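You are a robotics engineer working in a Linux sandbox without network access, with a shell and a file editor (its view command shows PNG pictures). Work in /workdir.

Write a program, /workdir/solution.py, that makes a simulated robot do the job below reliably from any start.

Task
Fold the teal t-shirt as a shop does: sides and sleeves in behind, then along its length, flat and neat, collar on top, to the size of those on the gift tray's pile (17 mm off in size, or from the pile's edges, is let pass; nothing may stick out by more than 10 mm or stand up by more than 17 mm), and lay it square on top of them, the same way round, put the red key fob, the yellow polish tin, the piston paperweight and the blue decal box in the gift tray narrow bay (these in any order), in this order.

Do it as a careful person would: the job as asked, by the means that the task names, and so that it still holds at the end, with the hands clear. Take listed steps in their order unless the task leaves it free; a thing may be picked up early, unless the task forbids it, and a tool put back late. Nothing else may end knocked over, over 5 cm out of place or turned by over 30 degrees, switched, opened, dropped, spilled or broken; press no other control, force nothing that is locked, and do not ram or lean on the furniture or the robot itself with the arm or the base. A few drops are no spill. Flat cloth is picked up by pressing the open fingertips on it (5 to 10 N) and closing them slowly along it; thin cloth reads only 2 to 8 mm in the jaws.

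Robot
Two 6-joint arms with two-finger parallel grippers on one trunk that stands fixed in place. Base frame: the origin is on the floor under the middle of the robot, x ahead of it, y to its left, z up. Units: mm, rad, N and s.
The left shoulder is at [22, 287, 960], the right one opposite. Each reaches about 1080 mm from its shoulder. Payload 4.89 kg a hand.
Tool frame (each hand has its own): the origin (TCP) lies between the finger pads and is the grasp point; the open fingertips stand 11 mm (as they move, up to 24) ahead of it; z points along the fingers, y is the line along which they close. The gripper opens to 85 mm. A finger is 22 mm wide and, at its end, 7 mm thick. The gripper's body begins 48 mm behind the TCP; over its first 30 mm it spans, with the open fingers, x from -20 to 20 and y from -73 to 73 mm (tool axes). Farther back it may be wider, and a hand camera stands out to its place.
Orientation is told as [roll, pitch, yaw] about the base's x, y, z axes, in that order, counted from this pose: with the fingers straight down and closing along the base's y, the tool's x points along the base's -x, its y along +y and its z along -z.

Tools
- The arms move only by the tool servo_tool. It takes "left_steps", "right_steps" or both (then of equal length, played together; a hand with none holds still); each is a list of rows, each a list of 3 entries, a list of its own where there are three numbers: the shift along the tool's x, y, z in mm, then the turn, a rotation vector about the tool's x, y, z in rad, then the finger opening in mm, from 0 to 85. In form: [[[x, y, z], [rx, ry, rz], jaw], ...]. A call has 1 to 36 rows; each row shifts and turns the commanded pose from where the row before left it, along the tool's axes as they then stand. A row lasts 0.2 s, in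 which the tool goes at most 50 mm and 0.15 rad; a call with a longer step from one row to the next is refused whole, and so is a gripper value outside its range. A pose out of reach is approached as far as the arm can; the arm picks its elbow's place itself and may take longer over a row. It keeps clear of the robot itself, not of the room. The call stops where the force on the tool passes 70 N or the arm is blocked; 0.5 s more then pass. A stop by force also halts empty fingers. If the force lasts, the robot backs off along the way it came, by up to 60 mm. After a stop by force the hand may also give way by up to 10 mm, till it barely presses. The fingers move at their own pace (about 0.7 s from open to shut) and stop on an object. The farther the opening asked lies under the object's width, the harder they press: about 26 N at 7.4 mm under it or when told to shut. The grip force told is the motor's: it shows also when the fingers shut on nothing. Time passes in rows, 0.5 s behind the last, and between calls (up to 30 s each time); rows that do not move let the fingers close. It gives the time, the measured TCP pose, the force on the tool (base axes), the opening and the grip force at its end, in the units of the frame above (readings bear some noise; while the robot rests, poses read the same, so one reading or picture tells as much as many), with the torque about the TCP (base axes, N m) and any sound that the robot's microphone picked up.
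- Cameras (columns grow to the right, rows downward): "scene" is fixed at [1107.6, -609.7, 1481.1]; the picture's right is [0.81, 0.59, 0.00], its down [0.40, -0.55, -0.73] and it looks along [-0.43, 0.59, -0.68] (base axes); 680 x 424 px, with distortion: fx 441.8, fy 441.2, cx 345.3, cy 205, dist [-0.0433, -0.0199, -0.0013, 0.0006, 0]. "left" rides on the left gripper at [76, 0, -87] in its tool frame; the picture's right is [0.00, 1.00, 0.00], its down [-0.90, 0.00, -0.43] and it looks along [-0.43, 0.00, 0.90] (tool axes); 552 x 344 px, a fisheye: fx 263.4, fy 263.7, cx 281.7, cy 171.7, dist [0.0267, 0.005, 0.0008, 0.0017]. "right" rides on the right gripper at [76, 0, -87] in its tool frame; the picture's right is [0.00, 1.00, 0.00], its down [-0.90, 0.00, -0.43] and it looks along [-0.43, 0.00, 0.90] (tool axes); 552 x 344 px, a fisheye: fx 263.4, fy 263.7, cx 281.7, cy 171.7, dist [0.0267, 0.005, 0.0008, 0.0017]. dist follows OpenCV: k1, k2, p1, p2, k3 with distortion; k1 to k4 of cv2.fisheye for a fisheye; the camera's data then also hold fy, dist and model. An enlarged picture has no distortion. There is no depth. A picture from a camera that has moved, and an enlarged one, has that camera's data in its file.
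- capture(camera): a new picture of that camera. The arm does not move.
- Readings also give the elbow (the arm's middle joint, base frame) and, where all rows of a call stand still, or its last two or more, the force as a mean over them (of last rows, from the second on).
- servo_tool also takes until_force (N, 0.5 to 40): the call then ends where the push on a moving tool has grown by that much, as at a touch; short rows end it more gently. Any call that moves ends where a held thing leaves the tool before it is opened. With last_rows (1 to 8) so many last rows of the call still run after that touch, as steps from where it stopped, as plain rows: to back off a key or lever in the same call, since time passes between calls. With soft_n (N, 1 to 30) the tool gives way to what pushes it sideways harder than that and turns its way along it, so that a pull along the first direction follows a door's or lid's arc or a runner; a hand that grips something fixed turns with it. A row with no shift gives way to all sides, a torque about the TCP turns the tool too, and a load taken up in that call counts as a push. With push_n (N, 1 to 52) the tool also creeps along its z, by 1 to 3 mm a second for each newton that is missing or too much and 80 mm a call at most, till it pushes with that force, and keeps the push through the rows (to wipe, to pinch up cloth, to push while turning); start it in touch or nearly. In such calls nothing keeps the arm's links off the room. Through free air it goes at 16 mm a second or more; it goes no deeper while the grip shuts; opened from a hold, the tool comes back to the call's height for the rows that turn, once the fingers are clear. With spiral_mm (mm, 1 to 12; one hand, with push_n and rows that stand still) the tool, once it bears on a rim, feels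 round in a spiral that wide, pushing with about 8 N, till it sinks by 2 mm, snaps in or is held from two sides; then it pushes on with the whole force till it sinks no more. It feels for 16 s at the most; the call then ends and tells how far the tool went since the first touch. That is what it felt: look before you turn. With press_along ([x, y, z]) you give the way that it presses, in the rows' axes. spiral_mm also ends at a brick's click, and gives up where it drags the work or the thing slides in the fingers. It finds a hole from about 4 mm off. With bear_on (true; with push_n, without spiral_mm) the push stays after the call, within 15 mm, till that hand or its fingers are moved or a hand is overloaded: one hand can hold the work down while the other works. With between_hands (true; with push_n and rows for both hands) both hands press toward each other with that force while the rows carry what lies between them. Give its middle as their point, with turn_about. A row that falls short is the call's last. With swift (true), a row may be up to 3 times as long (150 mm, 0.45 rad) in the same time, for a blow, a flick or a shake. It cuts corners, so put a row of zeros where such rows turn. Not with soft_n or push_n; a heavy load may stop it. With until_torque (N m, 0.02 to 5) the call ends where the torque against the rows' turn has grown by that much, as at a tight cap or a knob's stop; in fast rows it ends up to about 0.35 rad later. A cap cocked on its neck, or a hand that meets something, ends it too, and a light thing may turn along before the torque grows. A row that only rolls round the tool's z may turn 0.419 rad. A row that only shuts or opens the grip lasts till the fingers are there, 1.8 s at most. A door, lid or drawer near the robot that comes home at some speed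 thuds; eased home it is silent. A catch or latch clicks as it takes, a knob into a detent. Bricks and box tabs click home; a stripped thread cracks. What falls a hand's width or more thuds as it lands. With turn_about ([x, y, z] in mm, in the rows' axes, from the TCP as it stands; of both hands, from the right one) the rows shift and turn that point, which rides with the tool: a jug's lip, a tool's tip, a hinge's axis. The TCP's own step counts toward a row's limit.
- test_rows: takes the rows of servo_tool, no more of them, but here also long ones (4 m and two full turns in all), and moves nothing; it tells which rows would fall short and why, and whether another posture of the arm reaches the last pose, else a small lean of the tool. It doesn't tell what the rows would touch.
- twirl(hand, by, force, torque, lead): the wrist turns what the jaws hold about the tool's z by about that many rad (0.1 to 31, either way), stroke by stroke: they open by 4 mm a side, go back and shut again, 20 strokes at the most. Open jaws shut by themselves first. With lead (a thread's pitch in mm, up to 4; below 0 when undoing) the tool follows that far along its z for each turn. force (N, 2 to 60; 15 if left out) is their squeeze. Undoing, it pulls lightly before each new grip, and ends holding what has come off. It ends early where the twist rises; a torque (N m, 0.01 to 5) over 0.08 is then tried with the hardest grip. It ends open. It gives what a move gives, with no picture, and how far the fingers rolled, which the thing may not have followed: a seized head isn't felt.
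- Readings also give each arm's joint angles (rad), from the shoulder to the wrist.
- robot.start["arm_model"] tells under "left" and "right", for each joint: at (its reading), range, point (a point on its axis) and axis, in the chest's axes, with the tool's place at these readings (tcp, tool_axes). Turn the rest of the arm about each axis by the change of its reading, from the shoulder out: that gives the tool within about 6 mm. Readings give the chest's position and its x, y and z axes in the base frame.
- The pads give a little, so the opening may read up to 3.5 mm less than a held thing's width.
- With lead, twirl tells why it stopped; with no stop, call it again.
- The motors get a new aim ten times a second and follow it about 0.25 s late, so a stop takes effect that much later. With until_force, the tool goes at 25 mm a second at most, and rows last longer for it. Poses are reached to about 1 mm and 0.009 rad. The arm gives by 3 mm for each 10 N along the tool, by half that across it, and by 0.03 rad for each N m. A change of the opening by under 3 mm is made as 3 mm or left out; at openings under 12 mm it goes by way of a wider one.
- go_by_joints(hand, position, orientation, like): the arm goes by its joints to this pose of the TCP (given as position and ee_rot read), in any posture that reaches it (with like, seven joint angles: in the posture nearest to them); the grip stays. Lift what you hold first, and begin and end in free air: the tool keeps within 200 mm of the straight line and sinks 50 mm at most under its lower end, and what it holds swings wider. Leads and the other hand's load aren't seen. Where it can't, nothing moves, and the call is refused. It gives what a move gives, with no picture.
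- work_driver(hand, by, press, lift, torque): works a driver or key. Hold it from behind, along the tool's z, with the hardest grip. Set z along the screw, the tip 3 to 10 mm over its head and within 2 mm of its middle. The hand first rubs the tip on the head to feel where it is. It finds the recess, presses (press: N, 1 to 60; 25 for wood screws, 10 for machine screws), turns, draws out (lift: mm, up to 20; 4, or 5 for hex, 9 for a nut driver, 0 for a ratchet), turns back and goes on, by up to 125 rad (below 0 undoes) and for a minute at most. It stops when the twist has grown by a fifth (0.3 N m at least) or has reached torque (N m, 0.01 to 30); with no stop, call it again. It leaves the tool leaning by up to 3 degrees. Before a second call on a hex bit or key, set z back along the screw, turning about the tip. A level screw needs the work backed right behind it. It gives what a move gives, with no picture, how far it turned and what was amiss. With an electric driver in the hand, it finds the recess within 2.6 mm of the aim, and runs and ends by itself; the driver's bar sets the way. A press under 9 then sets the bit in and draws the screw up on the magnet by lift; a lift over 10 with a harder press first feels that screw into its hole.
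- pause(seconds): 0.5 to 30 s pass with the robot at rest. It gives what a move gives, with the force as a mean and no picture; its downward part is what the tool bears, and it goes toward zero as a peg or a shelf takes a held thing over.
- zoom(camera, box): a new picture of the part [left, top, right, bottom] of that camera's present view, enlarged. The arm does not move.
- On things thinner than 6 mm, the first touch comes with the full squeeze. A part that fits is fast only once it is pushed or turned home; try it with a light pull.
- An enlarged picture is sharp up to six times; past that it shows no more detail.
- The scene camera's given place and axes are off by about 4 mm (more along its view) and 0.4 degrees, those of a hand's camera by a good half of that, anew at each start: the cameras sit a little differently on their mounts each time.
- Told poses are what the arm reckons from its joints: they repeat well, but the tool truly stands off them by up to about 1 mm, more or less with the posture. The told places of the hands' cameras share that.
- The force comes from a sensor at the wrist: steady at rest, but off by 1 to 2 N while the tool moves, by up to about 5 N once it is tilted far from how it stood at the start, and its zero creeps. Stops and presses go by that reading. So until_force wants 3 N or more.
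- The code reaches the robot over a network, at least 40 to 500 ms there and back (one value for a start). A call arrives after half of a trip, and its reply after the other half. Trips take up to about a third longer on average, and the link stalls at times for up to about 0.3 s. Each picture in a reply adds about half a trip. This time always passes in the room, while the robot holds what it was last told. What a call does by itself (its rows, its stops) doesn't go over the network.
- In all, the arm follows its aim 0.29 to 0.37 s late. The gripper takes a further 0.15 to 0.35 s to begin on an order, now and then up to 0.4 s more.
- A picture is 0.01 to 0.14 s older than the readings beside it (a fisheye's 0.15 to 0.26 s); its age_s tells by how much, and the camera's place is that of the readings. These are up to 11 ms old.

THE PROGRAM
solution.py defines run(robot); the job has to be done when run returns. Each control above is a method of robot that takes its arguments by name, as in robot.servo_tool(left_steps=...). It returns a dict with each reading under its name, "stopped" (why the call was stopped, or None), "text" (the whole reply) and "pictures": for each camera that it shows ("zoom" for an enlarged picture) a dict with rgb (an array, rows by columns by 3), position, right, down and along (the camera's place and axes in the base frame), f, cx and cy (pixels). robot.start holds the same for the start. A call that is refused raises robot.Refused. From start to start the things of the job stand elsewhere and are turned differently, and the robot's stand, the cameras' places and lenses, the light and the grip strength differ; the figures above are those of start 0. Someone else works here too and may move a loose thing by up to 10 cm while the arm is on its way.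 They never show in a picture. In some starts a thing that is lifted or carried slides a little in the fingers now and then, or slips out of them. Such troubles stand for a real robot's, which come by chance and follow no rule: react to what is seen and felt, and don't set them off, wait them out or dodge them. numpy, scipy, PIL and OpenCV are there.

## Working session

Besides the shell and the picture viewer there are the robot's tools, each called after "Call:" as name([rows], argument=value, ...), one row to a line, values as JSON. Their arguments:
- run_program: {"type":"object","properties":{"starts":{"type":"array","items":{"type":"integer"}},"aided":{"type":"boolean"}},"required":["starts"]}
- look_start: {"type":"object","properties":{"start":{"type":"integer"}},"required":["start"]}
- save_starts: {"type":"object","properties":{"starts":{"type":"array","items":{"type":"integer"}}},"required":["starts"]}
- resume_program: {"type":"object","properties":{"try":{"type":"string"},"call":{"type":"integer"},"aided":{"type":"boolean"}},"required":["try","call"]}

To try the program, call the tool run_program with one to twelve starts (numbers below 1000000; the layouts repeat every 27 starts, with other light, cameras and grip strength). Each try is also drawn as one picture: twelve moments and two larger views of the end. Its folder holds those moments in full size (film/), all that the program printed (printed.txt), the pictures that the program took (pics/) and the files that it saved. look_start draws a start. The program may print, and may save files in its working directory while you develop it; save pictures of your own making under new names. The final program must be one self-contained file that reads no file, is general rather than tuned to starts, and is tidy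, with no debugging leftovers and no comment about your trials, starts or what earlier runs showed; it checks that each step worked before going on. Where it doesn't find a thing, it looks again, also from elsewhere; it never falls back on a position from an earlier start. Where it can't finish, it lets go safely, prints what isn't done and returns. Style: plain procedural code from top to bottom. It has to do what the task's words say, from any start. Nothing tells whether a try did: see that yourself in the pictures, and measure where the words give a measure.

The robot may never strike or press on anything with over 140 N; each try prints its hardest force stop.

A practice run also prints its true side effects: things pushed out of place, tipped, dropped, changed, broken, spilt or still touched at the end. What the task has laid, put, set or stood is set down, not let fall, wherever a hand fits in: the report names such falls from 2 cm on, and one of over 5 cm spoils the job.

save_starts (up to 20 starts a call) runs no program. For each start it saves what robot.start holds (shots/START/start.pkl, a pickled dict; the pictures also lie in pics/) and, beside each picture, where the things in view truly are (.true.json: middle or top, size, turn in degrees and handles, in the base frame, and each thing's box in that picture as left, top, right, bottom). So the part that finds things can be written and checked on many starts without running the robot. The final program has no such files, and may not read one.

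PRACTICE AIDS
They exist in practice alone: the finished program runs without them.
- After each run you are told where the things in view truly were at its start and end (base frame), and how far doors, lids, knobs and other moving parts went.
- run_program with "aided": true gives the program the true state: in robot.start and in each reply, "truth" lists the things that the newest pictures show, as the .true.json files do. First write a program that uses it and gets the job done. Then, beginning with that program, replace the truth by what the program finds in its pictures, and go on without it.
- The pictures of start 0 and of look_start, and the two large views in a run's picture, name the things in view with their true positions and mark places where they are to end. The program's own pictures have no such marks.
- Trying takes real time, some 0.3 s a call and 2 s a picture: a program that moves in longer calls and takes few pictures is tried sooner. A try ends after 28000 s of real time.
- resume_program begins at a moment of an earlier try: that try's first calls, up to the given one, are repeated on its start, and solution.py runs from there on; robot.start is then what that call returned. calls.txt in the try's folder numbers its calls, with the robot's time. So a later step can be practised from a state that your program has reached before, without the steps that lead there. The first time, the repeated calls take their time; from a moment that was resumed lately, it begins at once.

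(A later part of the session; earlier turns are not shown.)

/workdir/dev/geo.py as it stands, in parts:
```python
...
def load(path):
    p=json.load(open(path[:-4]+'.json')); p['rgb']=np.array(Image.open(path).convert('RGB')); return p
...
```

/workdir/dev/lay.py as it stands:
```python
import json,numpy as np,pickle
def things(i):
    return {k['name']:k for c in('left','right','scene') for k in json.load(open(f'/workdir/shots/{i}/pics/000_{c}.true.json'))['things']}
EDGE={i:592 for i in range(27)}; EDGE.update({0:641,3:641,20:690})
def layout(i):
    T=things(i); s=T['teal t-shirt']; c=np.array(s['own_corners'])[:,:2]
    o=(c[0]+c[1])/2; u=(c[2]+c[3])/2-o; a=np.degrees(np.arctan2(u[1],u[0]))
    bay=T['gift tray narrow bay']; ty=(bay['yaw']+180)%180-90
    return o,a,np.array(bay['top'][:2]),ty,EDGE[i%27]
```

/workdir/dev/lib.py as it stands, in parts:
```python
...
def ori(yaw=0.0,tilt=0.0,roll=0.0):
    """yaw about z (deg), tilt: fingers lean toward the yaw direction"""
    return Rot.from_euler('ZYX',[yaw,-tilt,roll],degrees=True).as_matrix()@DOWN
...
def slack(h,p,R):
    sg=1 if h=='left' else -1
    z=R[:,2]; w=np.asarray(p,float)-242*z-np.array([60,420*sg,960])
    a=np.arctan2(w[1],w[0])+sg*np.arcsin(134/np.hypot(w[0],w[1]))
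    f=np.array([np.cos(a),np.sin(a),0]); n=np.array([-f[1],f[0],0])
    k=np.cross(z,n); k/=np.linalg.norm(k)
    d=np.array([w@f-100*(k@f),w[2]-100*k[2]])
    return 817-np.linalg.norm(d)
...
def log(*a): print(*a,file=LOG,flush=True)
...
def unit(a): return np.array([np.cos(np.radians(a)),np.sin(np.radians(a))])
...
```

Call:
run_program(starts=[1,5,8,14,16,18,19,21,23,24,26,11], aided=true)

```text
start 1: the program ran to its end; ended at 99 s after 37 calls; force stops 0; side effects: none; picture: runs/014_start1/film.png
truly, at the start (base frame, mm): teal t-shirt middle [882.0, 374.0, 742.0], its own corners (two of the hem, then the upper outer ends) [[686.0, 581.0, 742.0], [623.0, 254.0, 742.0], [947.0, 104.0, 743.0], [1042.0, 600.0, 743.0]], the middle of its top edge [1081.0, 335.0, 742.0], 100% lying open; red key fob middle [912.0, -321.0, 748.0], turned -43.0 degrees; gift tray narrow bay top [691.0, -116.0, 744.0], turned -87.0 degrees; yellow polish tin middle [721.0, -355.0, 751.0], turned 69.0 degrees; piston paperweight middle [670.0, -445.0, 759.0], turned -108.0 degrees; blue decal box middle [828.0, -350.0, 750.0], turned -64.0 degrees
truly, at the end (base frame, mm): teal t-shirt middle [870.0, -106.0, 780.0], its own corners (two of the hem, then the upper outer ends) [[959.0, -107.0, 770.0], [947.0, -129.0, 773.0], [915.0, -49.0, 796.0], [928.0, -152.0, 785.0]], the middle of its top edge [978.0, -76.0, 766.0], 26% lying open; red key fob middle [912.0, -321.0, 748.0], turned -43.0 degrees; gift tray narrow bay top [691.0, -116.0, 744.0], turned -87.0 degrees; yellow polish tin middle [721.0, -355.0, 751.0], turned 69.0 degrees; piston paperweight middle [670.0, -445.0, 759.0], turned -108.0 degrees; blue decal box middle [828.0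, -350.0, 750.0], turned -64.0 degrees; gift tray middle [846.0, -108.0, 751.0], turned -87.0 degrees; folded teal t-shirt middle [888.0, -105.0, 754.0], turned -88.0 degrees

start 5: the program ran to its end; ended at 87 s after 37 calls; force stops 0; side effects: none; picture: runs/014_start5/film.png
truly, at the start (base frame, mm): teal t-shirt middle [843.0, 369.0, 742.0], its own corners (two of the hem, then the upper outer ends) [[609.0, 532.0, 742.0], [615.0, 199.0, 742.0], [962.0, 119.0, 743.0], [953.0, 623.0, 743.0]], the middle of its top edge [1046.0, 373.0, 742.0], 100% lying open; red key fob middle [839.0, -318.0, 748.0], turned -106.0 degrees; gift tray narrow bay top [698.0, -108.0, 744.0], turned -88.0 degrees; yellow polish tin middle [736.0, -318.0, 751.0], turned 96.0 degrees; piston paperweight middle [661.0, -372.0, 759.0], turned -21.0 degrees; blue decal box middle [775.0, -435.0, 750.0], turned 139.0 degrees
truly, at the end (base frame, mm): teal t-shirt middle [877.0, -102.0, 780.0], its own corners (two of the hem, then the upper outer ends) [[953.0, -60.0, 773.0], [950.0, -134.0, 771.0], [940.0, -85.0, 778.0], [931.0, -104.0, 771.0]], the middle of its top edge [989.0, -94.0, 766.0], 29% lying open; red key fob middle [839.0, -318.0, 748.0], turned -106.0 degrees; gift tray narrow bay top [698.0, -108.0, 744.0], turned -88.0 degrees; yellow polish tin middle [736.0, -318.0, 751.0], turned 96.0 degrees; piston paperweight middle [661.0, -372.0, 759.0], turned -21.0 degrees; blue decal box middle [775.0, -435.0, 750.0], turned 139.0 degrees; gift tray middle [853.0, -103.0, 751.0], turned -88.0 degrees; folded teal t-shirt middle [896.0, -100.0, 754.0], turned -89.0 degrees

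start 8: the program ran to its end; ended at 96 s after 37 calls; force stops 0; side effects: none; picture: runs/014_start8/film.png
truly, at the start (base frame, mm): teal t-shirt middle [889.0, 436.0, 742.0], its own corners (two of the hem, then the upper outer ends) [[675.0, 626.0, 742.0], [641.0, 295.0, 742.0], [976.0, 173.0, 743.0], [1029.0, 675.0, 743.0]], the middle of its top edge [1090.0, 415.0, 742.0], 100% lying open; red key fob middle [817.0, -199.0, 748.0], turned 2.0 degrees; gift tray narrow bay top [691.0, -1.0, 744.0], turned -90.0 degrees; yellow polish tin middle [691.0, -217.0, 751.0], turned -83.0 degrees; piston paperweight middle [715.0, -303.0, 759.0], turned -123.0 degrees; blue decal box middle [852.0, -286.0, 750.0], turned -167.0 degrees
truly, at the end (base frame, mm): teal t-shirt middle [870.0, -2.0, 780.0], its own corners (two of the hem, then the upper outer ends) [[943.0, 29.0, 779.0], [953.0, -46.0, 773.0], [922.0, 20.0, 783.0], [917.0, 9.0, 771.0]], the middle of its top edge [988.0, -7.0, 766.0], 30% lying open; red key fob middle [817.0, -199.0, 748.0], turned 2.0 degrees; gift tray narrow bay top [691.0, -1.0, 744.0], turned -90.0 degrees; yellow polish tin middle [691.0, -217.0, 751.0], turned -83.0 degrees; piston paperweight middle [715.0, -303.0, 759.0], turned -123.0 degrees; blue decal box middle [852.0, -286.0, 750.0], turned -167.0 degrees; gift tray middle [846.0, -1.0, 751.0], turned -90.0 degrees; folded teal t-shirt middle [889.0, 0.0, 754.0], turned -91.0 degrees

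start 14: the program ran to its end; ended at 94 s after 37 calls; force stops 0; side effects: none; picture: runs/014_start14/film.png
truly, at the start (base frame, mm): teal t-shirt middle [886.0, 397.0, 742.0], its own corners (two of the hem, then the upper outer ends) [[669.0, 583.0, 742.0], [640.0, 252.0, 742.0], [977.0, 136.0, 743.0], [1022.0, 638.0, 743.0]], the middle of its top edge [1087.0, 379.0, 742.0], 100% lying open; red key fob middle [822.0, -276.0, 748.0], turned -91.0 degrees; gift tray narrow bay top [695.0, -23.0, 744.0], turned -94.0 degrees; yellow polish tin middle [694.0, -374.0, 751.0], turned -166.0 degrees; piston paperweight middle [733.0, -293.0, 759.0], turned -141.0 degrees; blue decal box middle [827.0, -349.0, 750.0], turned 123.0 degrees
truly, at the end (base frame, mm): teal t-shirt middle [873.0, -36.0, 781.0], its own corners (two of the hem, then the upper outer ends) [[953.0, -30.0, 769.0], [966.0, -73.0, 770.0], [925.0, 11.0, 795.0], [923.0, -19.0, 783.0]], the middle of its top edge [979.0, -39.0, 766.0], 26% lying open; red key fob middle [822.0, -276.0, 748.0], turned -91.0 degrees; gift tray narrow bay top [695.0, -23.0, 744.0], turned -94.0 degrees; yellow polish tin middle [694.0, -374.0, 751.0], turned -166.0 degrees; piston paperweight middle [733.0, -293.0, 759.0], turned -141.0 degrees; blue decal box middle [827.0, -349.0, 750.0], turned 123.0 degrees; gift tray middle [850.0, -34.0, 751.0], turned -94.0 degrees

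start 16: the program ran to its end; ended at 63 s after 28 calls; force stops 0; side effects: gt tee is still touched; picture: runs/014_start16/film.png
truly, at the start (base frame, mm): teal t-shirt middle [871.0, 435.0, 742.0], its own corners (two of the hem, then the upper outer ends) [[615.0, 561.0, 742.0], [670.0, 232.0, 742.0], [1025.0, 205.0, 743.0], [943.0, 702.0, 743.0]], the middle of its top edge [1071.0, 468.0, 742.0], 100% lying open; red key fob middle [799.0, -249.0, 748.0], turned -98.0 degrees; gift tray narrow bay top [702.0, -63.0, 744.0], turned -83.0 degrees; yellow polish tin middle [691.0, -287.0, 751.0], turned 133.0 degrees; piston paperweight middle [762.0, -408.0, 759.0], turned -124.0 degrees; blue decal box middle [855.0, -330.0, 750.0], turned 113.0 degrees; gift tray middle [857.0, -44.0, 751.0], turned -83.0 degrees; folded teal t-shirt middle [899.0, -38.0, 754.0], turned -84.0 degrees
truly, at the end (base frame, mm): teal t-shirt middle [787.0, 283.0, 748.0], its own corners (two of the hem, then the upper outer ends) [[599.0, 273.0, 742.0], [602.0, 249.0, 741.0], [870.0, 348.0, 746.0], [836.0, 247.0, 741.0]], the middle of its top edge [959.0, 301.0, 742.0], 41% lying open; red key fob middle [799.0, -249.0, 748.0], turned -98.0 degrees; gift tray narrow bay top [702.0, -63.0, 744.0], turned -83.0 degrees; yellow polish tin middle [691.0, -287.0, 751.0], turned 133.0 degrees; piston paperweight middle [762.0, -408.0, 759.0], turned -124.0 degrees; blue decal box middle [855.0, -330.0, 750.0], turned 113.0 degrees; gift tray middle [857.0, -44.0, 751.0], turned -83.0 degrees; folded teal t-shirt middle [899.0, -38.0, 754.0], turned -84.0 degrees

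start 18: the program ran to its end; ended at 59 s after 28 calls; force stops 0; side effects: gt tee is still touched; picture: runs/014_start18/film.png
truly, at the start (base frame, mm): teal t-shirt middle [858.0, 367.0, 742.0], its own corners (two of the hem, then the upper outer ends) [[628.0, 536.0, 742.0], [623.0, 203.0, 742.0], [968.0, 113.0, 743.0], [976.0, 617.0, 743.0]], the middle of its top edge [1060.0, 364.0, 742.0], 100% lying open; red key fob middle [948.0, -339.0, 748.0], turned -95.0 degrees; gift tray narrow bay top [712.0, -104.0, 744.0], turned -87.0 degrees; yellow polish tin middle [746.0, -321.0, 751.0], turned 7.0 degrees; piston paperweight middle [688.0, -397.0, 759.0], turned 9.0 degrees; blue decal box middle [869.0, -437.0, 750.0], turned -157.0 degrees; gift tray middle [867.0, -96.0, 751.0], turned -87.0 degrees
truly, at the end (base frame, mm): teal t-shirt middle [778.0, 280.0, 748.0], its own corners (two of the hem, then the upper outer ends) [[586.0, 296.0, 733.0], [594.0, 237.0, 741.0], [866.0, 341.0, 748.0], [820.0, 246.0, 741.0]], the middle of its top edge [947.0, 307.0, 742.0], 42% lying open; red key fob middle [948.0, -339.0, 748.0], turned -95.0 degrees; gift tray narrow bay top [712.0, -104.0, 744.0], turned -87.0 degrees; yellow polish tin middle [746.0, -321.0, 751.0], turned 7.0 degrees; piston paperweight middle [688.0, -397.0, 759.0], turned 9.0 degrees; blue decal box middle [869.0, -437.0, 750.0], turned -157.0 degrees; gift tray middle [867.0, -96.0, 751.0], turned -87.0 degrees; folded teal t-shirt middle [909.0, -93.0, 754.0], turned -88.0 degrees

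start 19: the program ran to its end; ended at 63 s after 28 calls; force stops 0; side effects: gt tee is still touched; picture: runs/014_start19/film.png
truly, at the start (base frame, mm): teal t-shirt middle [876.0, 393.0, 742.0], its own corners (two of the hem, then the upper outer ends) [[653.0, 573.0, 742.0], [635.0, 240.0, 742.0], [975.0, 135.0, 743.0], [1004.0, 639.0, 743.0]], the middle of its top edge [1078.0, 382.0, 742.0], 100% lying open; red key fob middle [943.0, -343.0, 748.0], turned -95.0 degrees; gift tray narrow bay top [670.0, -82.0, 744.0], turned -90.0 degrees; yellow polish tin middle [709.0, -299.0, 751.0], turned 123.0 degrees; piston paperweight middle [649.0, -410.0, 759.0], turned -141.0 degrees; blue decal box middle [846.0, -392.0, 750.0], turned 134.0 degrees; gift tray middle [826.0, -82.0, 751.0], turned -90.0 degrees; folded teal t-shirt middle [868.0, -81.0, 754.0], turned -91.0 degrees
truly, at the end (base frame, mm): teal t-shirt middle [784.0, 286.0, 749.0], its own corners (two of the hem, then the upper outer ends) [[595.0, 294.0, 742.0], [602.0, 241.0, 741.0], [860.0, 350.0, 745.0], [839.0, 231.0, 741.0]], the middle of its top edge [951.0, 318.0, 742.0], 43% lying open; red key fob middle [943.0, -343.0, 748.0], turned -95.0 degrees; gift tray narrow bay top [670.0, -82.0, 744.0], turned -90.0 degrees; yellow polish tin middle [709.0, -299.0, 751.0], turned 123.0 degrees; piston paperweight middle [649.0, -410.0, 759.0], turned -141.0 degrees; blue decal box middle [846.0, -392.0, 750.0], turned 134.0 degrees; gift tray middle [826.0, -82.0, 751.0], turned -90.0 degrees; folded teal t-shirt middle [868.0, -81.0, 754.0], turned -91.0 degrees

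start 21: the program ran to its end; ended at 97 s after 37 calls; force stops 0; side effects: none; picture: runs/014_start21/film.png
truly, at the start (base frame, mm): teal t-shirt middle [847.0, 446.0, 742.0], its own corners (two of the hem, then the upper outer ends) [[615.0, 612.0, 742.0], [615.0, 279.0, 742.0], [961.0, 193.0, 743.0], [961.0, 698.0, 743.0]], the middle of its top edge [1049.0, 446.0, 742.0], 100% lying open; red key fob middle [837.0, -283.0, 748.0], turned 172.0 degrees; gift tray narrow bay top [719.0, -53.0, 744.0], turned -90.0 degrees; yellow polish tin middle [698.0, -267.0, 751.0], turned -52.0 degrees; piston paperweight middle [695.0, -406.0, 759.0], turned -178.0 degrees; blue decal box middle [781.0, -400.0, 750.0], turned -142.0 degrees
truly, at the end (base frame, mm): teal t-shirt middle [899.0, -55.0, 779.0], its own corners (two of the hem, then the upper outer ends) [[991.0, -47.0, 773.0], [981.0, -68.0, 771.0], [943.0, -6.0, 787.0], [946.0, -75.0, 787.0]], the middle of its top edge [1011.0, -51.0, 766.0], 27% lying open; red key fob middle [837.0, -283.0, 748.0], turned 172.0 degrees; gift tray narrow bay top [719.0, -53.0, 744.0], turned -90.0 degrees; yellow polish tin middle [698.0, -267.0, 751.0], turned -52.0 degrees; piston paperweight middle [695.0, -406.0, 759.0], turned -178.0 degrees; blue decal box middle [781.0, -400.0, 750.0], turned -142.0 degrees; gift tray middle [874.0, -52.0, 751.0], turned -90.0 degrees; folded teal t-shirt middle [917.0, -50.0, 754.0], turned -90.0 degrees

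start 23: the program ran to its end; ended at 66 s after 28 calls; force stops 0; side effects: gt tee is still touched; picture: runs/014_start23/film.png
truly, at the start (base frame, mm): teal t-shirt middle [889.0, 470.0, 742.0], its own corners (two of the hem, then the upper outer ends) [[641.0, 611.0, 742.0], [677.0, 280.0, 742.0], [1031.0, 232.0, 743.0], [975.0, 733.0, 742.0]], the middle of its top edge [1091.0, 493.0, 742.0], 100% lying open; red key fob middle [850.0, -178.0, 748.0], turned -95.0 degrees; gift tray narrow bay top [691.0, 23.0, 744.0], turned -93.0 degrees; yellow polish tin middle [652.0, -200.0, 751.0], turned 108.0 degrees; piston paperweight middle [648.0, -294.0, 759.0], turned 59.0 degrees; blue decal box middle [778.0, -347.0, 750.0], turned -154.0 degrees; gift tray middle [847.0, 15.0, 751.0], turned -93.0 degrees
truly, at the end (base frame, mm): teal t-shirt middle [768.0, 300.0, 748.0], its own corners (two of the hem, then the upper outer ends) [[584.0, 294.0, 730.0], [584.0, 269.0, 740.0], [857.0, 360.0, 745.0], [810.0, 266.0, 741.0]], the middle of its top edge [939.0, 323.0, 742.0], 40% lying open; red key fob middle [850.0, -178.0, 748.0], turned -95.0 degrees; gift tray narrow bay top [691.0, 23.0, 744.0], turned -93.0 degrees; yellow polish tin middle [652.0, -200.0, 751.0], turned 108.0 degrees; piston paperweight middle [648.0, -294.0, 759.0], turned 59.0 degrees; blue decal box middle [778.0, -347.0, 750.0], turned -154.0 degrees; gift tray middle [847.0, 15.0, 751.0], turned -93.0 degrees; folded teal t-shirt middle [889.0, 14.0, 754.0], turned -94.0 degrees

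start 24: the program ran to its end; ended at 87 s after 37 calls; force stops 0; side effects: none; picture: runs/014_start24/film.png
truly, at the start (base frame, mm): teal t-shirt middle [874.0, 437.0, 742.0], its own corners (two of the hem, then the upper outer ends) [[619.0, 564.0, 742.0], [673.0, 235.0, 742.0], [1028.0, 206.0, 743.0], [947.0, 704.0, 743.0]], the middle of its top edge [1074.0, 469.0, 742.0], 100% lying open; red key fob middle [873.0, -290.0, 748.0], turned 59.0 degrees; gift tray narrow bay top [674.0, -38.0, 744.0], turned -94.0 degrees; yellow polish tin middle [746.0, -271.0, 751.0], turned -61.0 degrees; piston paperweight middle [643.0, -358.0, 759.0], turned -24.0 degrees; blue decal box middle [815.0, -372.0, 750.0], turned 86.0 degrees; gift tray middle [829.0, -47.0, 751.0], turned -94.0 degrees
truly, at the end (base frame, mm): teal t-shirt middle [843.0, -48.0, 782.0], its own corners (two of the hem, then the upper outer ends) [[943.0, -33.0, 771.0], [945.0, -97.0, 771.0], [867.0, 8.0, 780.0], [845.0, -109.0, 776.0]], the middle of its top edge [947.0, -39.0, 774.0], 23% lying open; red key fob middle [873.0, -290.0, 748.0], turned 59.0 degrees; gift tray narrow bay top [674.0, -38.0, 744.0], turned -94.0 degrees; yellow polish tin middle [746.0, -271.0, 751.0], turned -61.0 degrees; piston paperweight middle [643.0, -358.0, 759.0], turned -24.0 degrees; blue decal box middle [815.0, -372.0, 750.0], turned 86.0 degrees; gift tray middle [829.0, -47.0, 751.0], turned -94.0 degrees; folded teal t-shirt middle [872.0, -49.0, 754.0], turned -94.0 degrees

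start 26: the program ran to its end; ended at 91 s after 37 calls; force stops 0; side effects: none; picture: runs/014_start26/film.png
truly, at the start (base frame, mm): teal t-shirt middle [900.0, 409.0, 742.0], its own corners (two of the hem, then the upper outer ends) [[635.0, 514.0, 742.0], [716.0, 191.0, 742.0], [1073.0, 192.0, 743.0], [950.0, 681.0, 743.0]], the middle of its top edge [1097.0, 458.0, 742.0], 100% lying open; red key fob middle [762.0, -237.0, 748.0], turned -84.0 degrees; gift tray narrow bay top [674.0, -48.0, 744.0], turned -90.0 degrees; yellow polish tin middle [677.0, -283.0, 751.0], turned -7.0 degrees; piston paperweight middle [790.0, -343.0, 759.0], turned 147.0 degrees; blue decal box middle [683.0, -367.0, 750.0], turned 90.0 degrees
truly, at the end (base frame, mm): teal t-shirt middle [847.0, -42.0, 780.0], its own corners (two of the hem, then the upper outer ends) [[940.0, -29.0, 772.0], [948.0, -89.0, 769.0], [879.0, 1.0, 784.0], [881.0, -52.0, 780.0]], the middle of its top edge [960.0, -55.0, 769.0], 27% lying open; red key fob middle [762.0, -237.0, 748.0], turned -84.0 degrees; gift tray narrow bay top [674.0, -48.0, 744.0], turned -90.0 degrees; yellow polish tin middle [677.0, -283.0, 751.0], turned -7.0 degrees; piston paperweight middle [790.0, -343.0, 759.0], turned 147.0 degrees; blue decal box middle [683.0, -367.0, 750.0], turned 90.0 degrees; gift tray middle [830.0, -49.0, 751.0], turned -90.0 degrees; folded teal t-shirt middle [872.0, -48.0, 754.0], turned -91.0 degrees

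start 11: the program ran to its end; ended at 95 s after 37 calls; force stops 0; side effects: none; picture: runs/014_start11/film.png
truly, at the start (base frame, mm): teal t-shirt middle [846.0, 434.0, 742.0], its own corners (two of the hem, then the upper outer ends) [[624.0, 614.0, 742.0], [605.0, 282.0, 742.0], [945.0, 176.0, 743.0], [974.0, 680.0, 743.0]], the middle of its top edge [1048.0, 423.0, 742.0], 100% lying open; red key fob middle [814.0, -247.0, 748.0], turned -65.0 degrees; gift tray narrow bay top [752.0, -48.0, 744.0], turned -86.0 degrees; yellow polish tin middle [639.0, -191.0, 751.0], turned 49.0 degrees; piston paperweight middle [724.0, -314.0, 759.0], turned -168.0 degrees; blue decal box middle [916.0, -260.0, 750.0], turned -133.0 degrees; gift tray middle [907.0, -37.0, 751.0], turned -86.0 degrees
truly, at the end (base frame, mm): teal t-shirt middle [931.0, -34.0, 777.0], its own corners (two of the hem, then the upper outer ends) [[1012.0, -8.0, 771.0], [1032.0, -51.0, 773.0], [985.0, 11.0, 782.0], [982.0, -33.0, 772.0]], the middle of its top edge [1041.0, -19.0, 766.0], 29% lying open; red key fob middle [814.0, -247.0, 748.0], turned -65.0 degrees; gift tray narrow bay top [752.0, -48.0, 744.0], turned -86.0 degrees; yellow polish tin middle [639.0, -191.0, 751.0], turned 49.0 degrees; piston paperweight middle [724.0, -314.0, 759.0], turned -168.0 degrees; blue decal box middle [916.0, -260.0, 750.0], turned -133.0 degrees; gift tray middle [907.0, -37.0, 751.0], turned -86.0 degrees; folded teal t-shirt middle [949.0, -32.0, 754.0], turned -86.0 degrees
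```

```bash
cd /workdir/runs; for s in 1 5 8 14 16 18 19 21 23 24 26 11; do echo "== $s"; grep -E "seen|SHORT|STOP|aborted|shut|p0" 014_start$s/log.txt | cut -c1-200 | grep -v "shut.*t [12][0-9]\." ; done; cd ../dev; cat fin.py nth.py strip.py; ls ../runs/014_start1/pics
```

```text
== 1
shut left t 34.9 p [983.5, 258.1, 768.0] cmd [983.5, 257.9, 766.5] F [-1.2, 0.0, 1.9] gap 3.3 18.2 stop None
shut right t 34.9 p [603.2, 210.5, 767.0] cmd [603.3, 210.2, 765.4] F [-0.4, -0.1, 5.4] gap 3.7 14.2 stop None
seen: c 6.0 k 2.8 top 212.5 widths [0, 158, 161, 162, 162, 159, 156, 152]
shut left t 72.8 p [781.7, 320.8, 769.7] cmd [781.8, 320.4, 767.0] F [2.9, 0.4, 7.9] gap 5.5 28.5 stop None
shut right t 72.8 p [789.3, 238.7, 770.2] cmd [789.2, 239.2, 767.3] F [0.7, -1.0, 6.4] gap 6.3 24.8 stop None
p0 79.0
SHORT {'right': 229.1} , 1.0]]
aborted
== 5
seen: c 13.9 k 1.1 top 209.0 widths [0, 179, 181, 180, 179, 173, 167, 165]
shut left t 64.4 p [773.5, 335.7, 769.3] cmd [773.3, 335.7, 766.6] F [-0.5, -1.9, 6.4] gap 6.5 18.3 stop None
shut right t 64.4 p [778.7, 239.8, 769.7] cmd [778.8, 239.9, 767.2] F [-0.2, 0.4, 5.6] gap 6.0 18.0 stop None
p0 79.0
SHORT {'right': 209.9} 
aborted
== 8
shut left t 34.9 p [983.2, 328.5, 766.2] cmd [983.9, 328.3, 764.4] F [-1.2, -0.8, 3.6] gap 4.3 7.5 stop None
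shut right t 34.9 p [604.3, 278.2, 767.8] cmd [604.5, 277.6, 766.2] F [-1.2, 0.0, 5.7] gap 4.0 5.8 stop None
seen: c 12.5 k 1.6 top 202.5 widths [0, 170, 173, 175, 176, 176, 172, 169]
shut left t 72.6 p [760.1, 339.9, 769.9] cmd [759.9, 339.2, 766.7] F [1.0, -1.6, 6.7] gap 7.6 12.5 stop None
shut right t 72.6 p [769.0, 230.6, 770.7] cmd [768.8, 230.8, 767.7] F [-1.1, 0.5, 5.4] gap 6.8 12.8 stop None
p0 79.0
SHORT {'right': 128.4} 
aborted
== 14
shut left t 33.3 p [981.4, 291.2, 768.5] cmd [981.6, 290.6, 766.9] F [-3.6, -1.6, 3.8] gap 4.1 9.6 stop None
shut right t 33.3 p [603.0, 234.1, 767.3] cmd [603.1, 234.0, 765.8] F [-0.3, -1.8, 3.9] gap 4.1 9.3 stop None
seen: c 11.8 k 0.5 top 210.0 widths [0, 174, 176, 176, 172, 168, 163, 160]
shut left t 69.6 p [776.5, 324.2, 768.9] cmd [775.6, 322.7, 761.9] F [0.7, 3.7, 12.8] gap 8.1 17.4 stop None
shut right t 69.6 p [779.1, 248.6, 769.1] cmd [778.5, 249.0, 761.9] F [0.7, -0.3, 13.7] gap 7.3 15.9 stop None
p0 76.4
SHORT {'right': 78.4} 
aborted
== 16
seen: c 7.4 k 2.6 top 210.0 widths [0, 171, 170, 172, 171, 171, 171, 166]
SHORT {'left': 8.1, 'right': 7.8} , 1.0]]
aborted
== 18
seen: c 6.9 k 2.6 top 209.0 widths [0, 181, 180, 177, 173, 171, 168, 164]
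SHORT {'left': 8.1, 'right': 7.9} , 1.0]]
aborted
== 19
seen: c 13.0 k 0.9 top 211.0 widths [0, 176, 178, 178, 174, 169, 163, 160]
SHORT {'left': 8.4, 'right': 8.3} , 1.0]]
aborted
== 21
shut left t 32.4 p [978.2, 354.8, 768.1] cmd [978.8, 354.5, 766.3] F [-1.1, 0.5, 2.3] gap 3.7 7.5 stop None
shut right t 32.4 p [605.2, 277.4, 766.1] cmd [605.5, 277.5, 764.4] F [1.7, -1.9, 5.0] gap 4.0 11.8 stop None
seen: c 10.9 k 1.4 top 213.0 widths [0, 180, 181, 182, 180, 174, 167, 162]
shut left t 71.4 p [771.3, 339.2, 769.6] cmd [771.0, 339.0, 767.2] F [-0.5, -1.0, 7.5] gap 5.9 13.7 stop None
shut right t 71.4 p [779.5, 229.6, 769.2] cmd [778.9, 230.0, 766.1] F [0.2, -0.1, 6.7] gap 6.8 20.1 stop None
p0 79.0
SHORT {'right': 157.6} 
aborted
== 23
seen: c 9.0 k 1.4 top 209.5 widths [0, 164, 165, 165, 164, 163, 159, 157]
SHORT {'left': 8.8, 'right': 8.0} , 1.0]]
aborted
== 24
seen: c 8.4 k 1.2 top 211.5 widths [0, 161, 161, 162, 160, 153, 144, 140]
shut left t 65.6 p [772.0, 331.1, 770.0] cmd [771.3, 330.4, 765.6] F [1.2, 2.3, 8.6] gap 6.8 34.2 stop None
shut right t 65.6 p [780.9, 237.2, 770.2] cmd [780.4, 237.7, 765.3] F [1.1, -1.5, 9.1] gap 8.4 11.9 stop None
p0 70.6
SHORT {'right': 82.2} 
aborted
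== 26
shut left t 30.8 p [1036.2, 357.1, 768.2] cmd [1036.5, 356.9, 766.3] F [1.7, 0.5, 5.0] gap 4.0 8.5 stop None
shut right t 30.8 p [673.0, 234.1, 767.5] cmd [673.2, 234.4, 766.2] F [-1.8, 1.5, 5.0] gap 3.6 7.3 stop None
seen: c 5.7 k 2.9 top 208.5 widths [0, 163, 160, 155, 157, 160, 157, 155]
shut left t 66.9 p [766.4, 339.9, 770.1] cmd [765.9, 339.3, 765.0] F [-1.6, 0.7, 9.8] gap 7.2 17.8 stop None
shut right t 66.9 p [780.4, 222.6, 770.2] cmd [780.2, 222.5, 765.0] F [0.4, -0.1, 9.8] gap 7.2 21.7 stop None
p0 70.6
SHORT {'right': 140.3} 
aborted
== 11
shut left t 32.2 p [980.3, 336.7, 767.1] cmd [980.4, 336.6, 765.1] F [-0.4, 0.4, 3.8] gap 4.0 11.9 stop None
shut right t 32.2 p [604.5, 266.4, 766.9] cmd [604.5, 266.0, 765.3] F [1.5, 0.5, 5.8] gap 4.0 11.3 stop None
seen: c 12.0 k 0.6 top 211.5 widths [0, 171, 174, 175, 175, 172, 166, 164]
shut left t 70.8 p [782.1, 319.1, 767.6] cmd [782.2, 318.8, 763.6] F [-0.5, 0.5, 9.4] gap 7.2 16.9 stop None
shut right t 70.8 p [785.8, 253.5, 768.2] cmd [785.6, 253.6, 763.8] F [1.5, -0.3, 8.4] gap 8.4 10.3 stop None
p0 77.6
SHORT {'right': 230.3} , 1.0]]
aborted
import sys,glob
from geo import *; from lay import layout
# fin.py run cam idx z cols [starts]
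run,cam,idx,z,cols=sys.argv[1],sys.argv[2],int(sys.argv[3]),float(sys.argv[4]),int(sys.argv[5]); st=sys.argv[6:]
ds=sorted(glob.glob(f'../runs/{run}_start*'),key=lambda s:int(s.split('start')[1]))
if st: ds=[f'../runs/{run}_start{s}' for s in st]
ims=[]; hu,hv,res=165,135,0.9
for d in ds:
    k=int(d.split('start')[1]); o,a,B,ty,E=layout(k%27); e=np.array([np.cos(np.radians(ty)),np.sin(np.radians(ty))]); n=np.array([-e[1],e[0]]); c=B+198*e
    f=sorted(glob.glob(f'{d}/pics/*_{cam}.png'))[idx]
    U,V=np.meshgrid(np.arange(hu,-hu,-res),np.arange(hv,-hv,-res),indexing='ij')
    P=np.stack([c[0]+U*e[0]+V*n[0],c[1]+U*e[1]+V*n[1],U*0+z],-1); pic=load(f); uv=project(pic,P).astype(np.float32)
    im=cv2.remap(pic['rgb'],uv[...,0],uv[...,1],cv2.INTER_CUBIC); im=(255*(im/255.)**0.7).astype(np.uint8)
    for v in (-92,0,92): im[::6,int((hv-v)/res)]=(255,0,0)
    for u in (-113,0,113): im[int((hu-u)/res),::6]=(255,0,0)
    cv2.putText(im,str(k),(3,14),0,.5,(255,255,0),2); ims.append(im)
while len(ims)%cols: ims.append(0*ims[0])
Image.fromarray(np.vstack([np.hstack(ims[i:i+cols]) for i in range(0,len(ims),cols)])).save('/workdir/dev/o2.png')
import sys,glob,subprocess
# nth.py run cam idxlist cols width [starts]
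run,cam,idx,cols,w=sys.argv[1:6]; st=sys.argv[6:]
import cv2,numpy as np
w=int(w); cols=int(cols); h=int(w*424/680); ims=[]
ds=sorted(glob.glob(f'../runs/{run}_start*'),key=lambda s:int(s.split('start')[1]))
if st: ds=[f'../runs/{run}_start{s}' for s in st]
for d in ds:
    fs=sorted(glob.glob(f'{d}/pics/*_{cam}.png'))
    for i in map(int,idx.split(',')):
        o=np.zeros((h,w,3),np.uint8)
        if -len(fs)<=i<len(fs):
            im=cv2.imread(fs[i]); s=min(w/im.shape[1],h/im.shape[0]); im=cv2.resize(im,None,fx=s,fy=s,interpolation=cv2.INTER_AREA if s<1 else cv2.INTER_CUBIC)
            im=(255*(im/255.)**0.8).astype(np.uint8); o[:min(h,im.shape[0]),:min(w,im.shape[1])]=im[:h,:w]
            cv2.putText(o,d.split('start')[1]+':'+fs[i].split('/')[-1][:3],(4,16),0,.55,(0,0,255),2)
        ims.append(o)
while len(ims)%cols: ims.append(0*ims[0])
cv2.imwrite('/workdir/dev/o.png',np.vstack([np.hstack(ims[i:i+cols]) for i in range(0,len(ims),cols)]))
import sys,glob
from geo import *
# strip.py run idx cols : left camera picture, centred under the tool
run,idx,cols=sys.argv[1],int(sys.argv[2]),int(sys.argv[3]); ims=[]; hv,res=125,1
for d in sorted(glob.glob(f'../runs/{run}_start*'),key=lambda s:int(s.split('start')[1])):
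    f=sorted(glob.glob(f'{d}/pics/*_left.png'))[idx]; pic=load(f)
    n=np.array(pic['right'][:2]); n/=np.linalg.norm(n); e=np.array([n[1],-n[0]]); c=np.array(pic['position'][:2])+76*e
    U,V=np.meshgrid(np.arange(255,-160,-res),np.arange(hv,-hv,-res),indexing='ij')
    P=np.stack([c[0]+U*e[0]+V*n[0],c[1]+U*e[1]+V*n[1],U*0+752],-1); uv=project(pic,P).astype(np.float32)
    im=cv2.remap(pic['rgb'],uv[...,0],uv[...,1],cv2.INTER_CUBIC); im=(255*(im/255.)**0.75).astype(np.uint8)
    for v in (-90,0,90): im[::6,int((hv-v)/res)]=(255,0,0)
    cv2.putText(im,d.split('start')[1],(3,14),0,.5,(255,0,0),2); ims.append(im)
while len(ims)%cols: ims.append(0*ims[0])
Image.fromarray(np.vstack([np.hstack(ims[i:i+cols]) for i in range(0,len(ims),cols)])).save('/workdir/dev/o2.png')
000_left.json
000_left.png
000_right.json
000_right.png
000_scene.json
000_scene.png
002_left.json
002_left.png
003_right.json
003_right.png
006_right.json
006_right.png
013_left.json
013_left.png
028_left.json
028_left.png
029_zoom.json
029_zoom.png
039_zoom.json
039_zoom.png
042_zoom.json
042_zoom.png
045_zoom.json
045_zoom.png
048_right.json
048_right.png
050_scene.json
050_scene.png
```

```bash
cd /workdir/dev; tail -4 ../runs/014_start5/log.txt | cut -c1-600; python3 fin.py 014 right -1 785 4 1 5 8 14 21 24 26 11; python3 nth.py 014 zoom 1,2,3 6 300 1 5 8 14 21 24 26 11
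```

```text
slack {'left': 218, 'right': 141} clear 39
final {'name': 'teal t-shirt', 'centre': [877.0, -102.0, 780.0], 'corners': [[787.0, -200.0, 784.0], [990.0, -204.0, 776.0], [980.0, 0.0, 790.0], [777.0, -26.0, 792.0]], 'top_z': 804.0, 'own_corners': [[953.0, -60.0, 773.0], [950.0, -134.0, 771.0], [940.0, -85.0, 778.0], [931.0, -104.0, 771.0]], 'lies_open': 0.29, 'neck': [989.0, -94.0, 766.0]} pile [ 896. -101.] 2.0
SHORT {'right': 209.9} 
aborted
```

View /workdir/dev/o2.png

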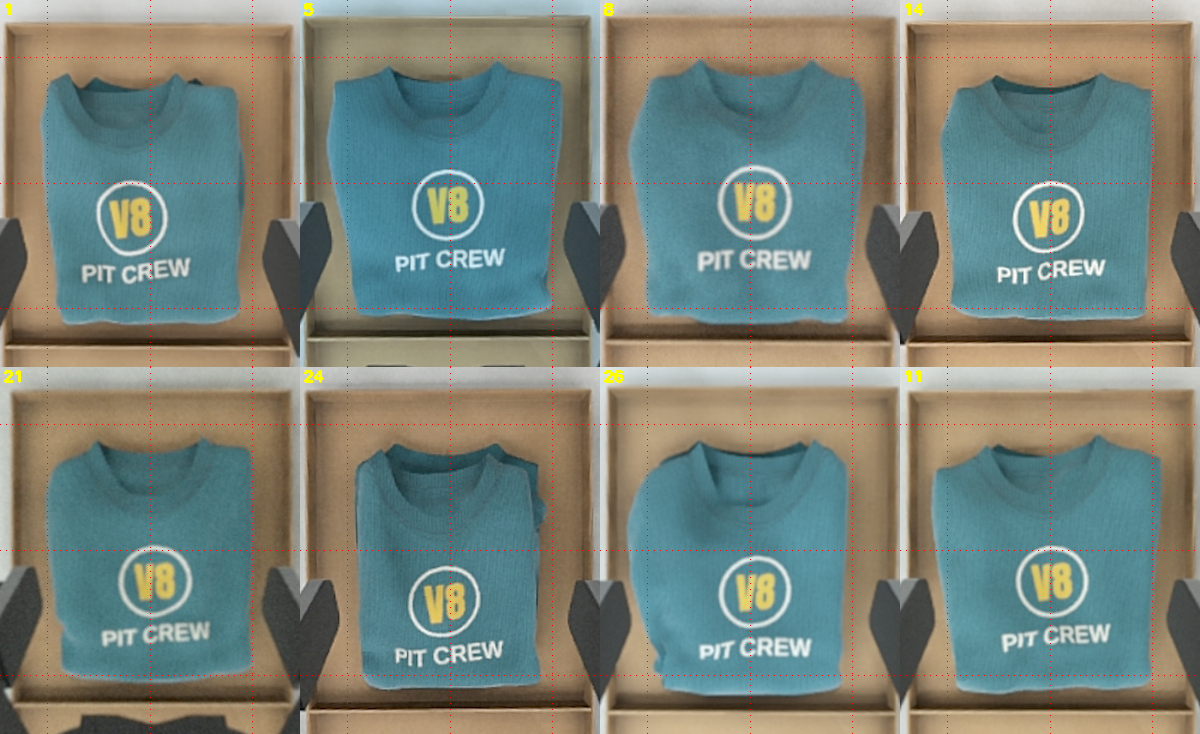

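View /workdir/dev/o.png

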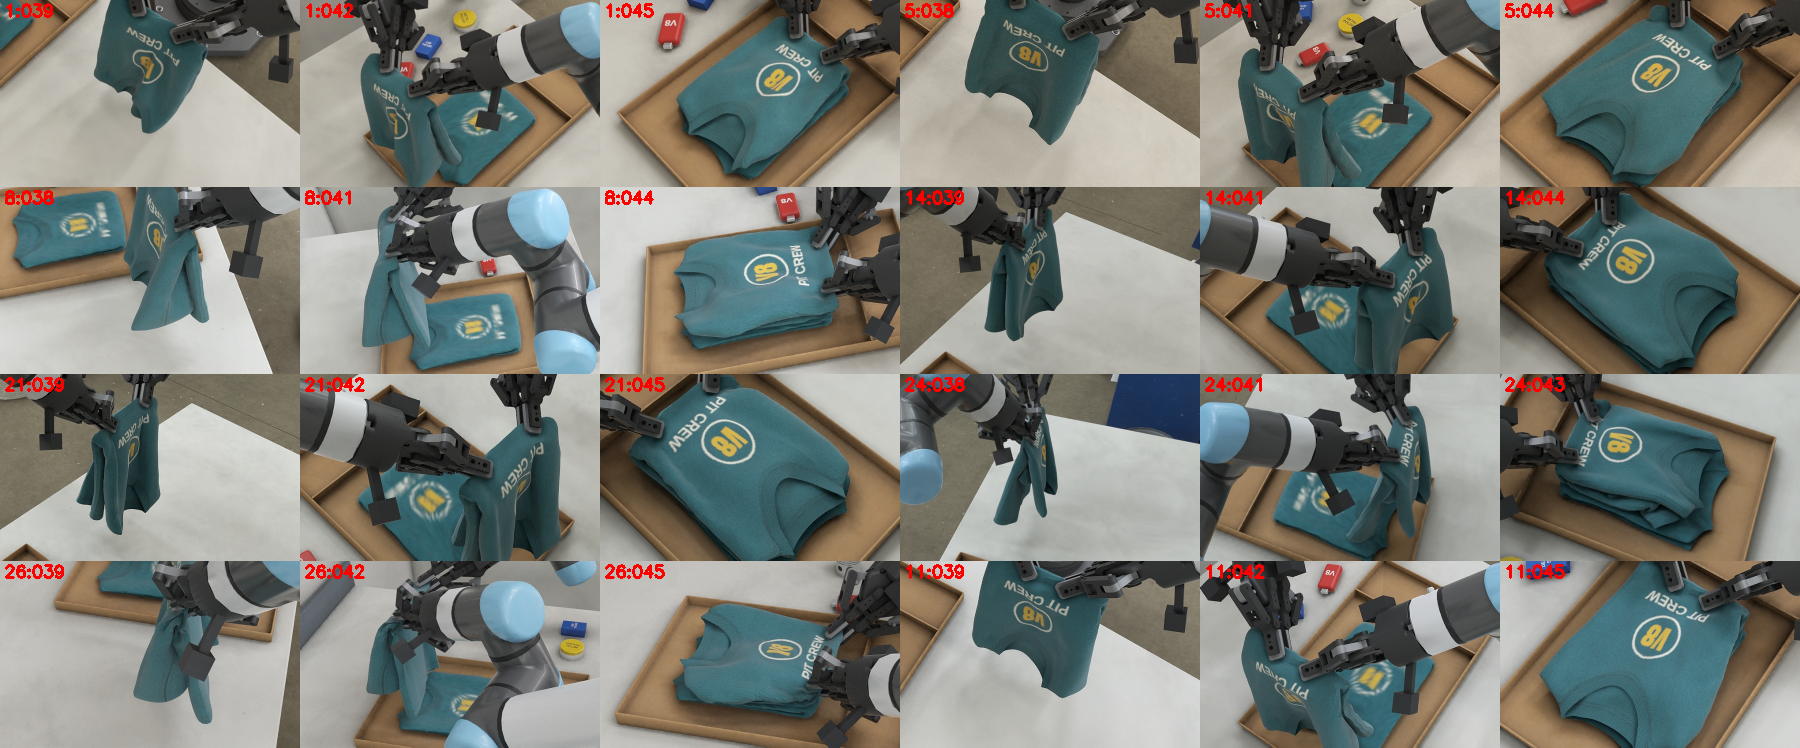

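```bash
cd /workdir/dev; cat > size.py <<'E'
import sys,glob,ast,numpy as np
from lay import layout
for d in sorted(glob.glob(f'../runs/{sys.argv[1]}_start*'),key=lambda s:int(s.split('start')[1])):
    k=int(d.split('start')[1]); L=[l for l in open(d+'/log.txt') if l.startswith('final')]
    if not L: print(k,'-'); continue
    t=ast.literal_eval(L[-1][6:L[-1].index('}')+1]); o,a,B,ty,E=layout(k%27); e=np.array([np.cos(np.radians(ty)),np.sin(np.radians(ty))]); n=np.array([-e[1],e[0]]); c=B+198*e
    f=lambda P:[(int(round((np.array(p[:2])-c)@e)),int(round((np.array(p[:2])-c)@n)),int(p[2])) for p in P]
    print(k,'top',t['top_z'],'corners',f(t['corners']),'own',f(t['own_corners']),'neck',f([t['neck']]))
E
python3 size.py 014; python3 size.py 013; grep -h -o '"name": "folded teal t-shirt".\{0,400\}' ../shots/*/pics/000_right.true.json | head -2; python3 - <<'E'
import json
for t in json.load(open('/workdir/shots/0/pics/000_scene.true.json'))['things']: print(t)
E
```

```text
1 top 802.0 corners [(-114, -80, 774), (88, -81, 779), (92, 89, 783), (-119, 74, 785)] own [(70, -5, 770), (57, -26, 773), (29, 55, 796), (37, -48, 785)] neck [(91, 25, 766)]
5 top 804.0 corners [(-112, -95, 784), (90, -106, 776), (88, 98, 790), (-116, 79, 792)] own [(59, 39, 773), (53, -35, 771), (45, 15, 778), (35, -4, 771)] neck [(93, 4, 766)]
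8 top 805.0 corners [(-118, -84, 787), (95, -94, 777), (92, 91, 775), (-111, 85, 787)] own [(54, 30, 779), (64, -45, 773), (33, 21, 783), (28, 10, 771)] neck [(99, -6, 766)]
11 top 806.0 corners [(-118, -84, 785), (88, -100, 777), (78, 105, 779), (-119, 83, 787)] own [(64, 22, 771), (81, -23, 773), (39, 43, 782), (32, -1, 772)] neck [(92, 9, 766)]
14 top 804.0 corners [(87, -92, 782), (87, 83, 785), (-112, 88, 775), (-115, -79, 785)] own [(60, 11, 769), (76, -31, 770), (29, 50, 795), (29, 20, 783)] neck [(86, 4, 766)]
16 -
18 -
19 -
21 top 802.0 corners [(-110, -93, 775), (89, -91, 780), (75, 98, 770), (-111, 83, 780)] own [(74, 6, 773), (64, -15, 771), (26, 47, 787), (29, -22, 787)] neck [(94, 2, 766)]
23 -
24 top 808.0 corners [(73, -68, 781), (66, 91, 770), (-118, 77, 780), (-113, -78, 792)] own [(70, 24, 771), (76, -40, 771), (-9, 59, 780), (-22, -59, 776)] neck [(74, 18, 774)]
26 top 809.0 corners [(-116, -80, 783), (79, -85, 783), (73, 90, 781), (-112, 79, 788)] own [(68, 19, 772), (76, -41, 769), (7, 49, 784), (9, -4, 780)] neck [(88, -7, 769)]
1 top 800.0 corners [(-102, -93, 778), (104, -121, 770), (112, 100, 788), (-97, 98, 783)] own [(81, 32, 772), (67, -59, 776), (80, -4, 766), (71, 11, 774)] neck [(124, 5, 760)]
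2 top 799.0 corners [(-105, -95, 776), (106, -114, 774), (96, 103, 771), (-94, 97, 777)] own [(88, 46, 770), (67, -49, 771), (82, -8, 766), (78, 42, 778)] neck [(122, 4, 758)]
3 top 823.0 corners [(61, -126, 756), (91, 105, 770), (-92, 102, 782), (-108, -91, 782)] own [(35, 54, 769), (30, -55, 767), (45, -36, 766), (17, 35, 774)] neck [(101, -2, 766)]
5 top 800.0 corners [(-103, -103, 775), (112, -129, 770), (80, 127, 762), (-97, 98, 780)] own [(88, 66, 772), (70, -63, 772), (90, -12, 766), (79, 52, 776)] neck [(132, -16, 751)]
6 top 799.0 corners [(-100, -86, 783), (103, -117, 749), (119, 103, 771), (-103, 85, 794)] own [(76, 106, 757), (60, -45, 780), (97, -25, 766), (71, -10, 774)] neck [(122, 35, 752)]
7 top 802.0 corners [(-104, -96, 790), (107, -111, 779), (91, 116, 779), (-101, 100, 781)] own [(91, 45, 772), (64, -48, 777), (76, -2, 771), (57, 52, 776)] neck [(115, 13, 765)]
8 top 803.0 corners [(-97, -98, 781), (121, -116, 770), (124, 91, 790), (-96, 94, 790)] own [(72, 73, 771), (80, -60, 770), (98, -1, 766), (82, 38, 775)] neck [(134, 7, 752)]
11 top 806.0 corners [(-103, -94, 787), (112, -108, 772), (116, 87, 789), (-100, 92, 785)] own [(77, 50, 770), (72, -50, 777), (67, 12, 771), (72, 26, 773)] neck [(124, -6, 754)]
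13 top 809.0 corners [(100, -115, 754), (96, 110, 756), (-96, 92, 785), (-105, -94, 776)] own [(52, 88, 770), (63, -47, 769), (73, -8, 766), (40, 6, 771)] neck [(119, 13, 762)]
14 -
20 top 799.0 corners [(-102, -91, 776), (107, -123, 774), (117, 94, 786), (-94, 100, 782)] own [(89, 66, 771), (80, -57, 773), (96, -24, 766), (67, 3, 770)] neck [(124, 13, 756)]
27 top 799.0 corners [(95, -130, 776), (99, 115, 777), (-95, 101, 782), (-102, -90, 778)] own [(93, 35, 775), (80, -58, 772), (96, -38, 766), (76, 10, 772)] neck [(122, 9, 758)]
"name": "folded teal t-shirt", "centre": [966.0, -163.0, 754.0], "size": [189.0, 229.0, 21.0], "yaw": -98.0, "tilt": 0, "foot_top_z": [744.0, 765.0], "box": [339, 230, 453, 318]}]}
"name": "folded teal t-shirt", "centre": [899.0, -38.0, 754.0], "size": [189.0, 229.0, 21.0], "yaw": -84.0, "tilt": 0, "foot_top_z": [744.0, 765.0], "box": [386, 194, 469, 273]}]}
{'name': 'teal t-shirt', 'centre': [913.0, 400.0, 742.0], 'corners': [[1002.0, 138.0, 743.0], [1052.0, 640.0, 743.0], [700.0, 589.0, 742.0], [666.0, 258.0, 742.0]], 'top_z': 749.0, 'own_corners': [[700.0, 589.0, 742.0], [666.0, 258.0, 742.0], [1002.0, 138.0, 743.0], [1052.0, 640.0, 743.0]], 'lies_open': 1.0, 'neck': [1115.0, 380.0, 742.0], 'box': [402, 114, 596, 243]}
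{'name': 'red key fob', 'centre': [891.0, -275.0, 748.0], 'size': [34.0, 68.0, 17.0], 'yaw': -64.0, 'tilt': 0, 'foot_top_z': [740.0, 757.0], 'box': [336, 339, 376, 362]}
{'name': 'gift tray narrow bay', 'top': [743.0, -38.0, 744.0], 'size': [272.0, 86.0], 'yaw': -96.0}
{'name': 'yellow polish tin', 'centre': [774.0, -271.0, 751.0], 'size': [53.0, 53.0, 22.0], 'yaw': 122.0, 'tilt': 0, 'foot_top_z': [740.0, 762.0], 'box': [293, 301, 321, 331]}
{'name': 'piston paperweight', 'centre': [677.0, -259.0, 759.0], 'size': [42.0, 42.0, 39.0], 'yaw': 171.0, 'tilt': 0, 'foot_top_z': [740.0, 779.0], 'box': [261, 270, 285, 299]}
{'name': 'blue decal box', 'centre': [815.0, -373.0, 750.0], 'size': [34.0, 56.0, 20.0], 'yaw': -17.0, 'tilt': 0, 'foot_top_z': [740.0, 760.0], 'box': [268, 350, 306, 387]}
```

```bash
cd /workdir/dev; cat > t10.py <<'E'
exec(open('lib.py').read())
from lay import layout
SG={'left':1,'right':-1}
def on(o,a,u,v): return o+unit(a)*u+unit(a+90)*v
for k in (3,13,0,20,11,17,1,5):
    o,a,B,ty,E=layout(k); pc=B+198*unit(ty); out=[]
    for pitch,V in((60,30),(60,40),(60,50),(75,40),(75,50),(90,45)):
        RR=lambda h:Rot.from_euler('ZY',[ty,-pitch],degrees=True).as_matrix()@ori(-90*SG[h],V)
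        lim=[]
        for h in SG:
            p=150
            while slack(h,np.r_[on(pc,ty,p,48*SG[h]),765+208]-RR(h)[:,2]*24,RR(h))<15: p-=2
            lim.append(p)
        out.append(((pitch,V),lim))
    print(k,pc.round(),ty,out)
E
python3 t10.py
```

```text
3 [1005. -106.] -3.0 [((60, 30), [32, 112]), ((60, 40), [22, 98]), ((60, 50), [4, 76]), ((75, 40), [20, 94]), ((75, 50), [-2, 68]), ((90, 45), [-12, 58])]
13 [ 966. -163.] -7.0 [((60, 30), [36, 150]), ((60, 40), [26, 150]), ((60, 50), [8, 136]), ((75, 40), [24, 150]), ((75, 50), [0, 128]), ((90, 45), [-8, 118])]
0 [940. -59.] -6.0 [((60, 30), [108, 150]), ((60, 40), [96, 150]), ((60, 50), [74, 146]), ((75, 40), [92, 150]), ((75, 50), [66, 138]), ((90, 45), [56, 130])]
20 [992. -43.] 6.0 [((60, 30), [90, 90]), ((60, 40), [82, 72]), ((60, 50), [66, 50]), ((75, 40), [80, 68]), ((75, 50), [60, 40]), ((90, 45), [50, 28])]
11 [950. -34.] 4.0 [((60, 30), [132, 134]), ((60, 40), [124, 118]), ((60, 50), [106, 96]), ((75, 40), [120, 114]), ((75, 50), [100, 88]), ((90, 45), [90, 76])]
17 [974. -53.] 0.0 [((60, 30), [92, 124]), ((60, 40), [80, 110]), ((60, 50), [62, 88]), ((75, 40), [78, 106]), ((75, 50), [56, 80]), ((90, 45), [46, 70])]
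1 [ 889. -106.] 3.0 [((60, 30), [150, 150]), ((60, 40), [150, 150]), ((60, 50), [140, 150]), ((75, 40), [150, 150]), ((75, 50), [134, 150]), ((90, 45), [124, 150])]
5 [ 896. -101.] 2.0 [((60, 30), [150, 150]), ((60, 40), [148, 150]), ((60, 50), [130, 150]), ((75, 40), [144, 150]), ((75, 50), [124, 150]), ((90, 45), [114, 148])]
```

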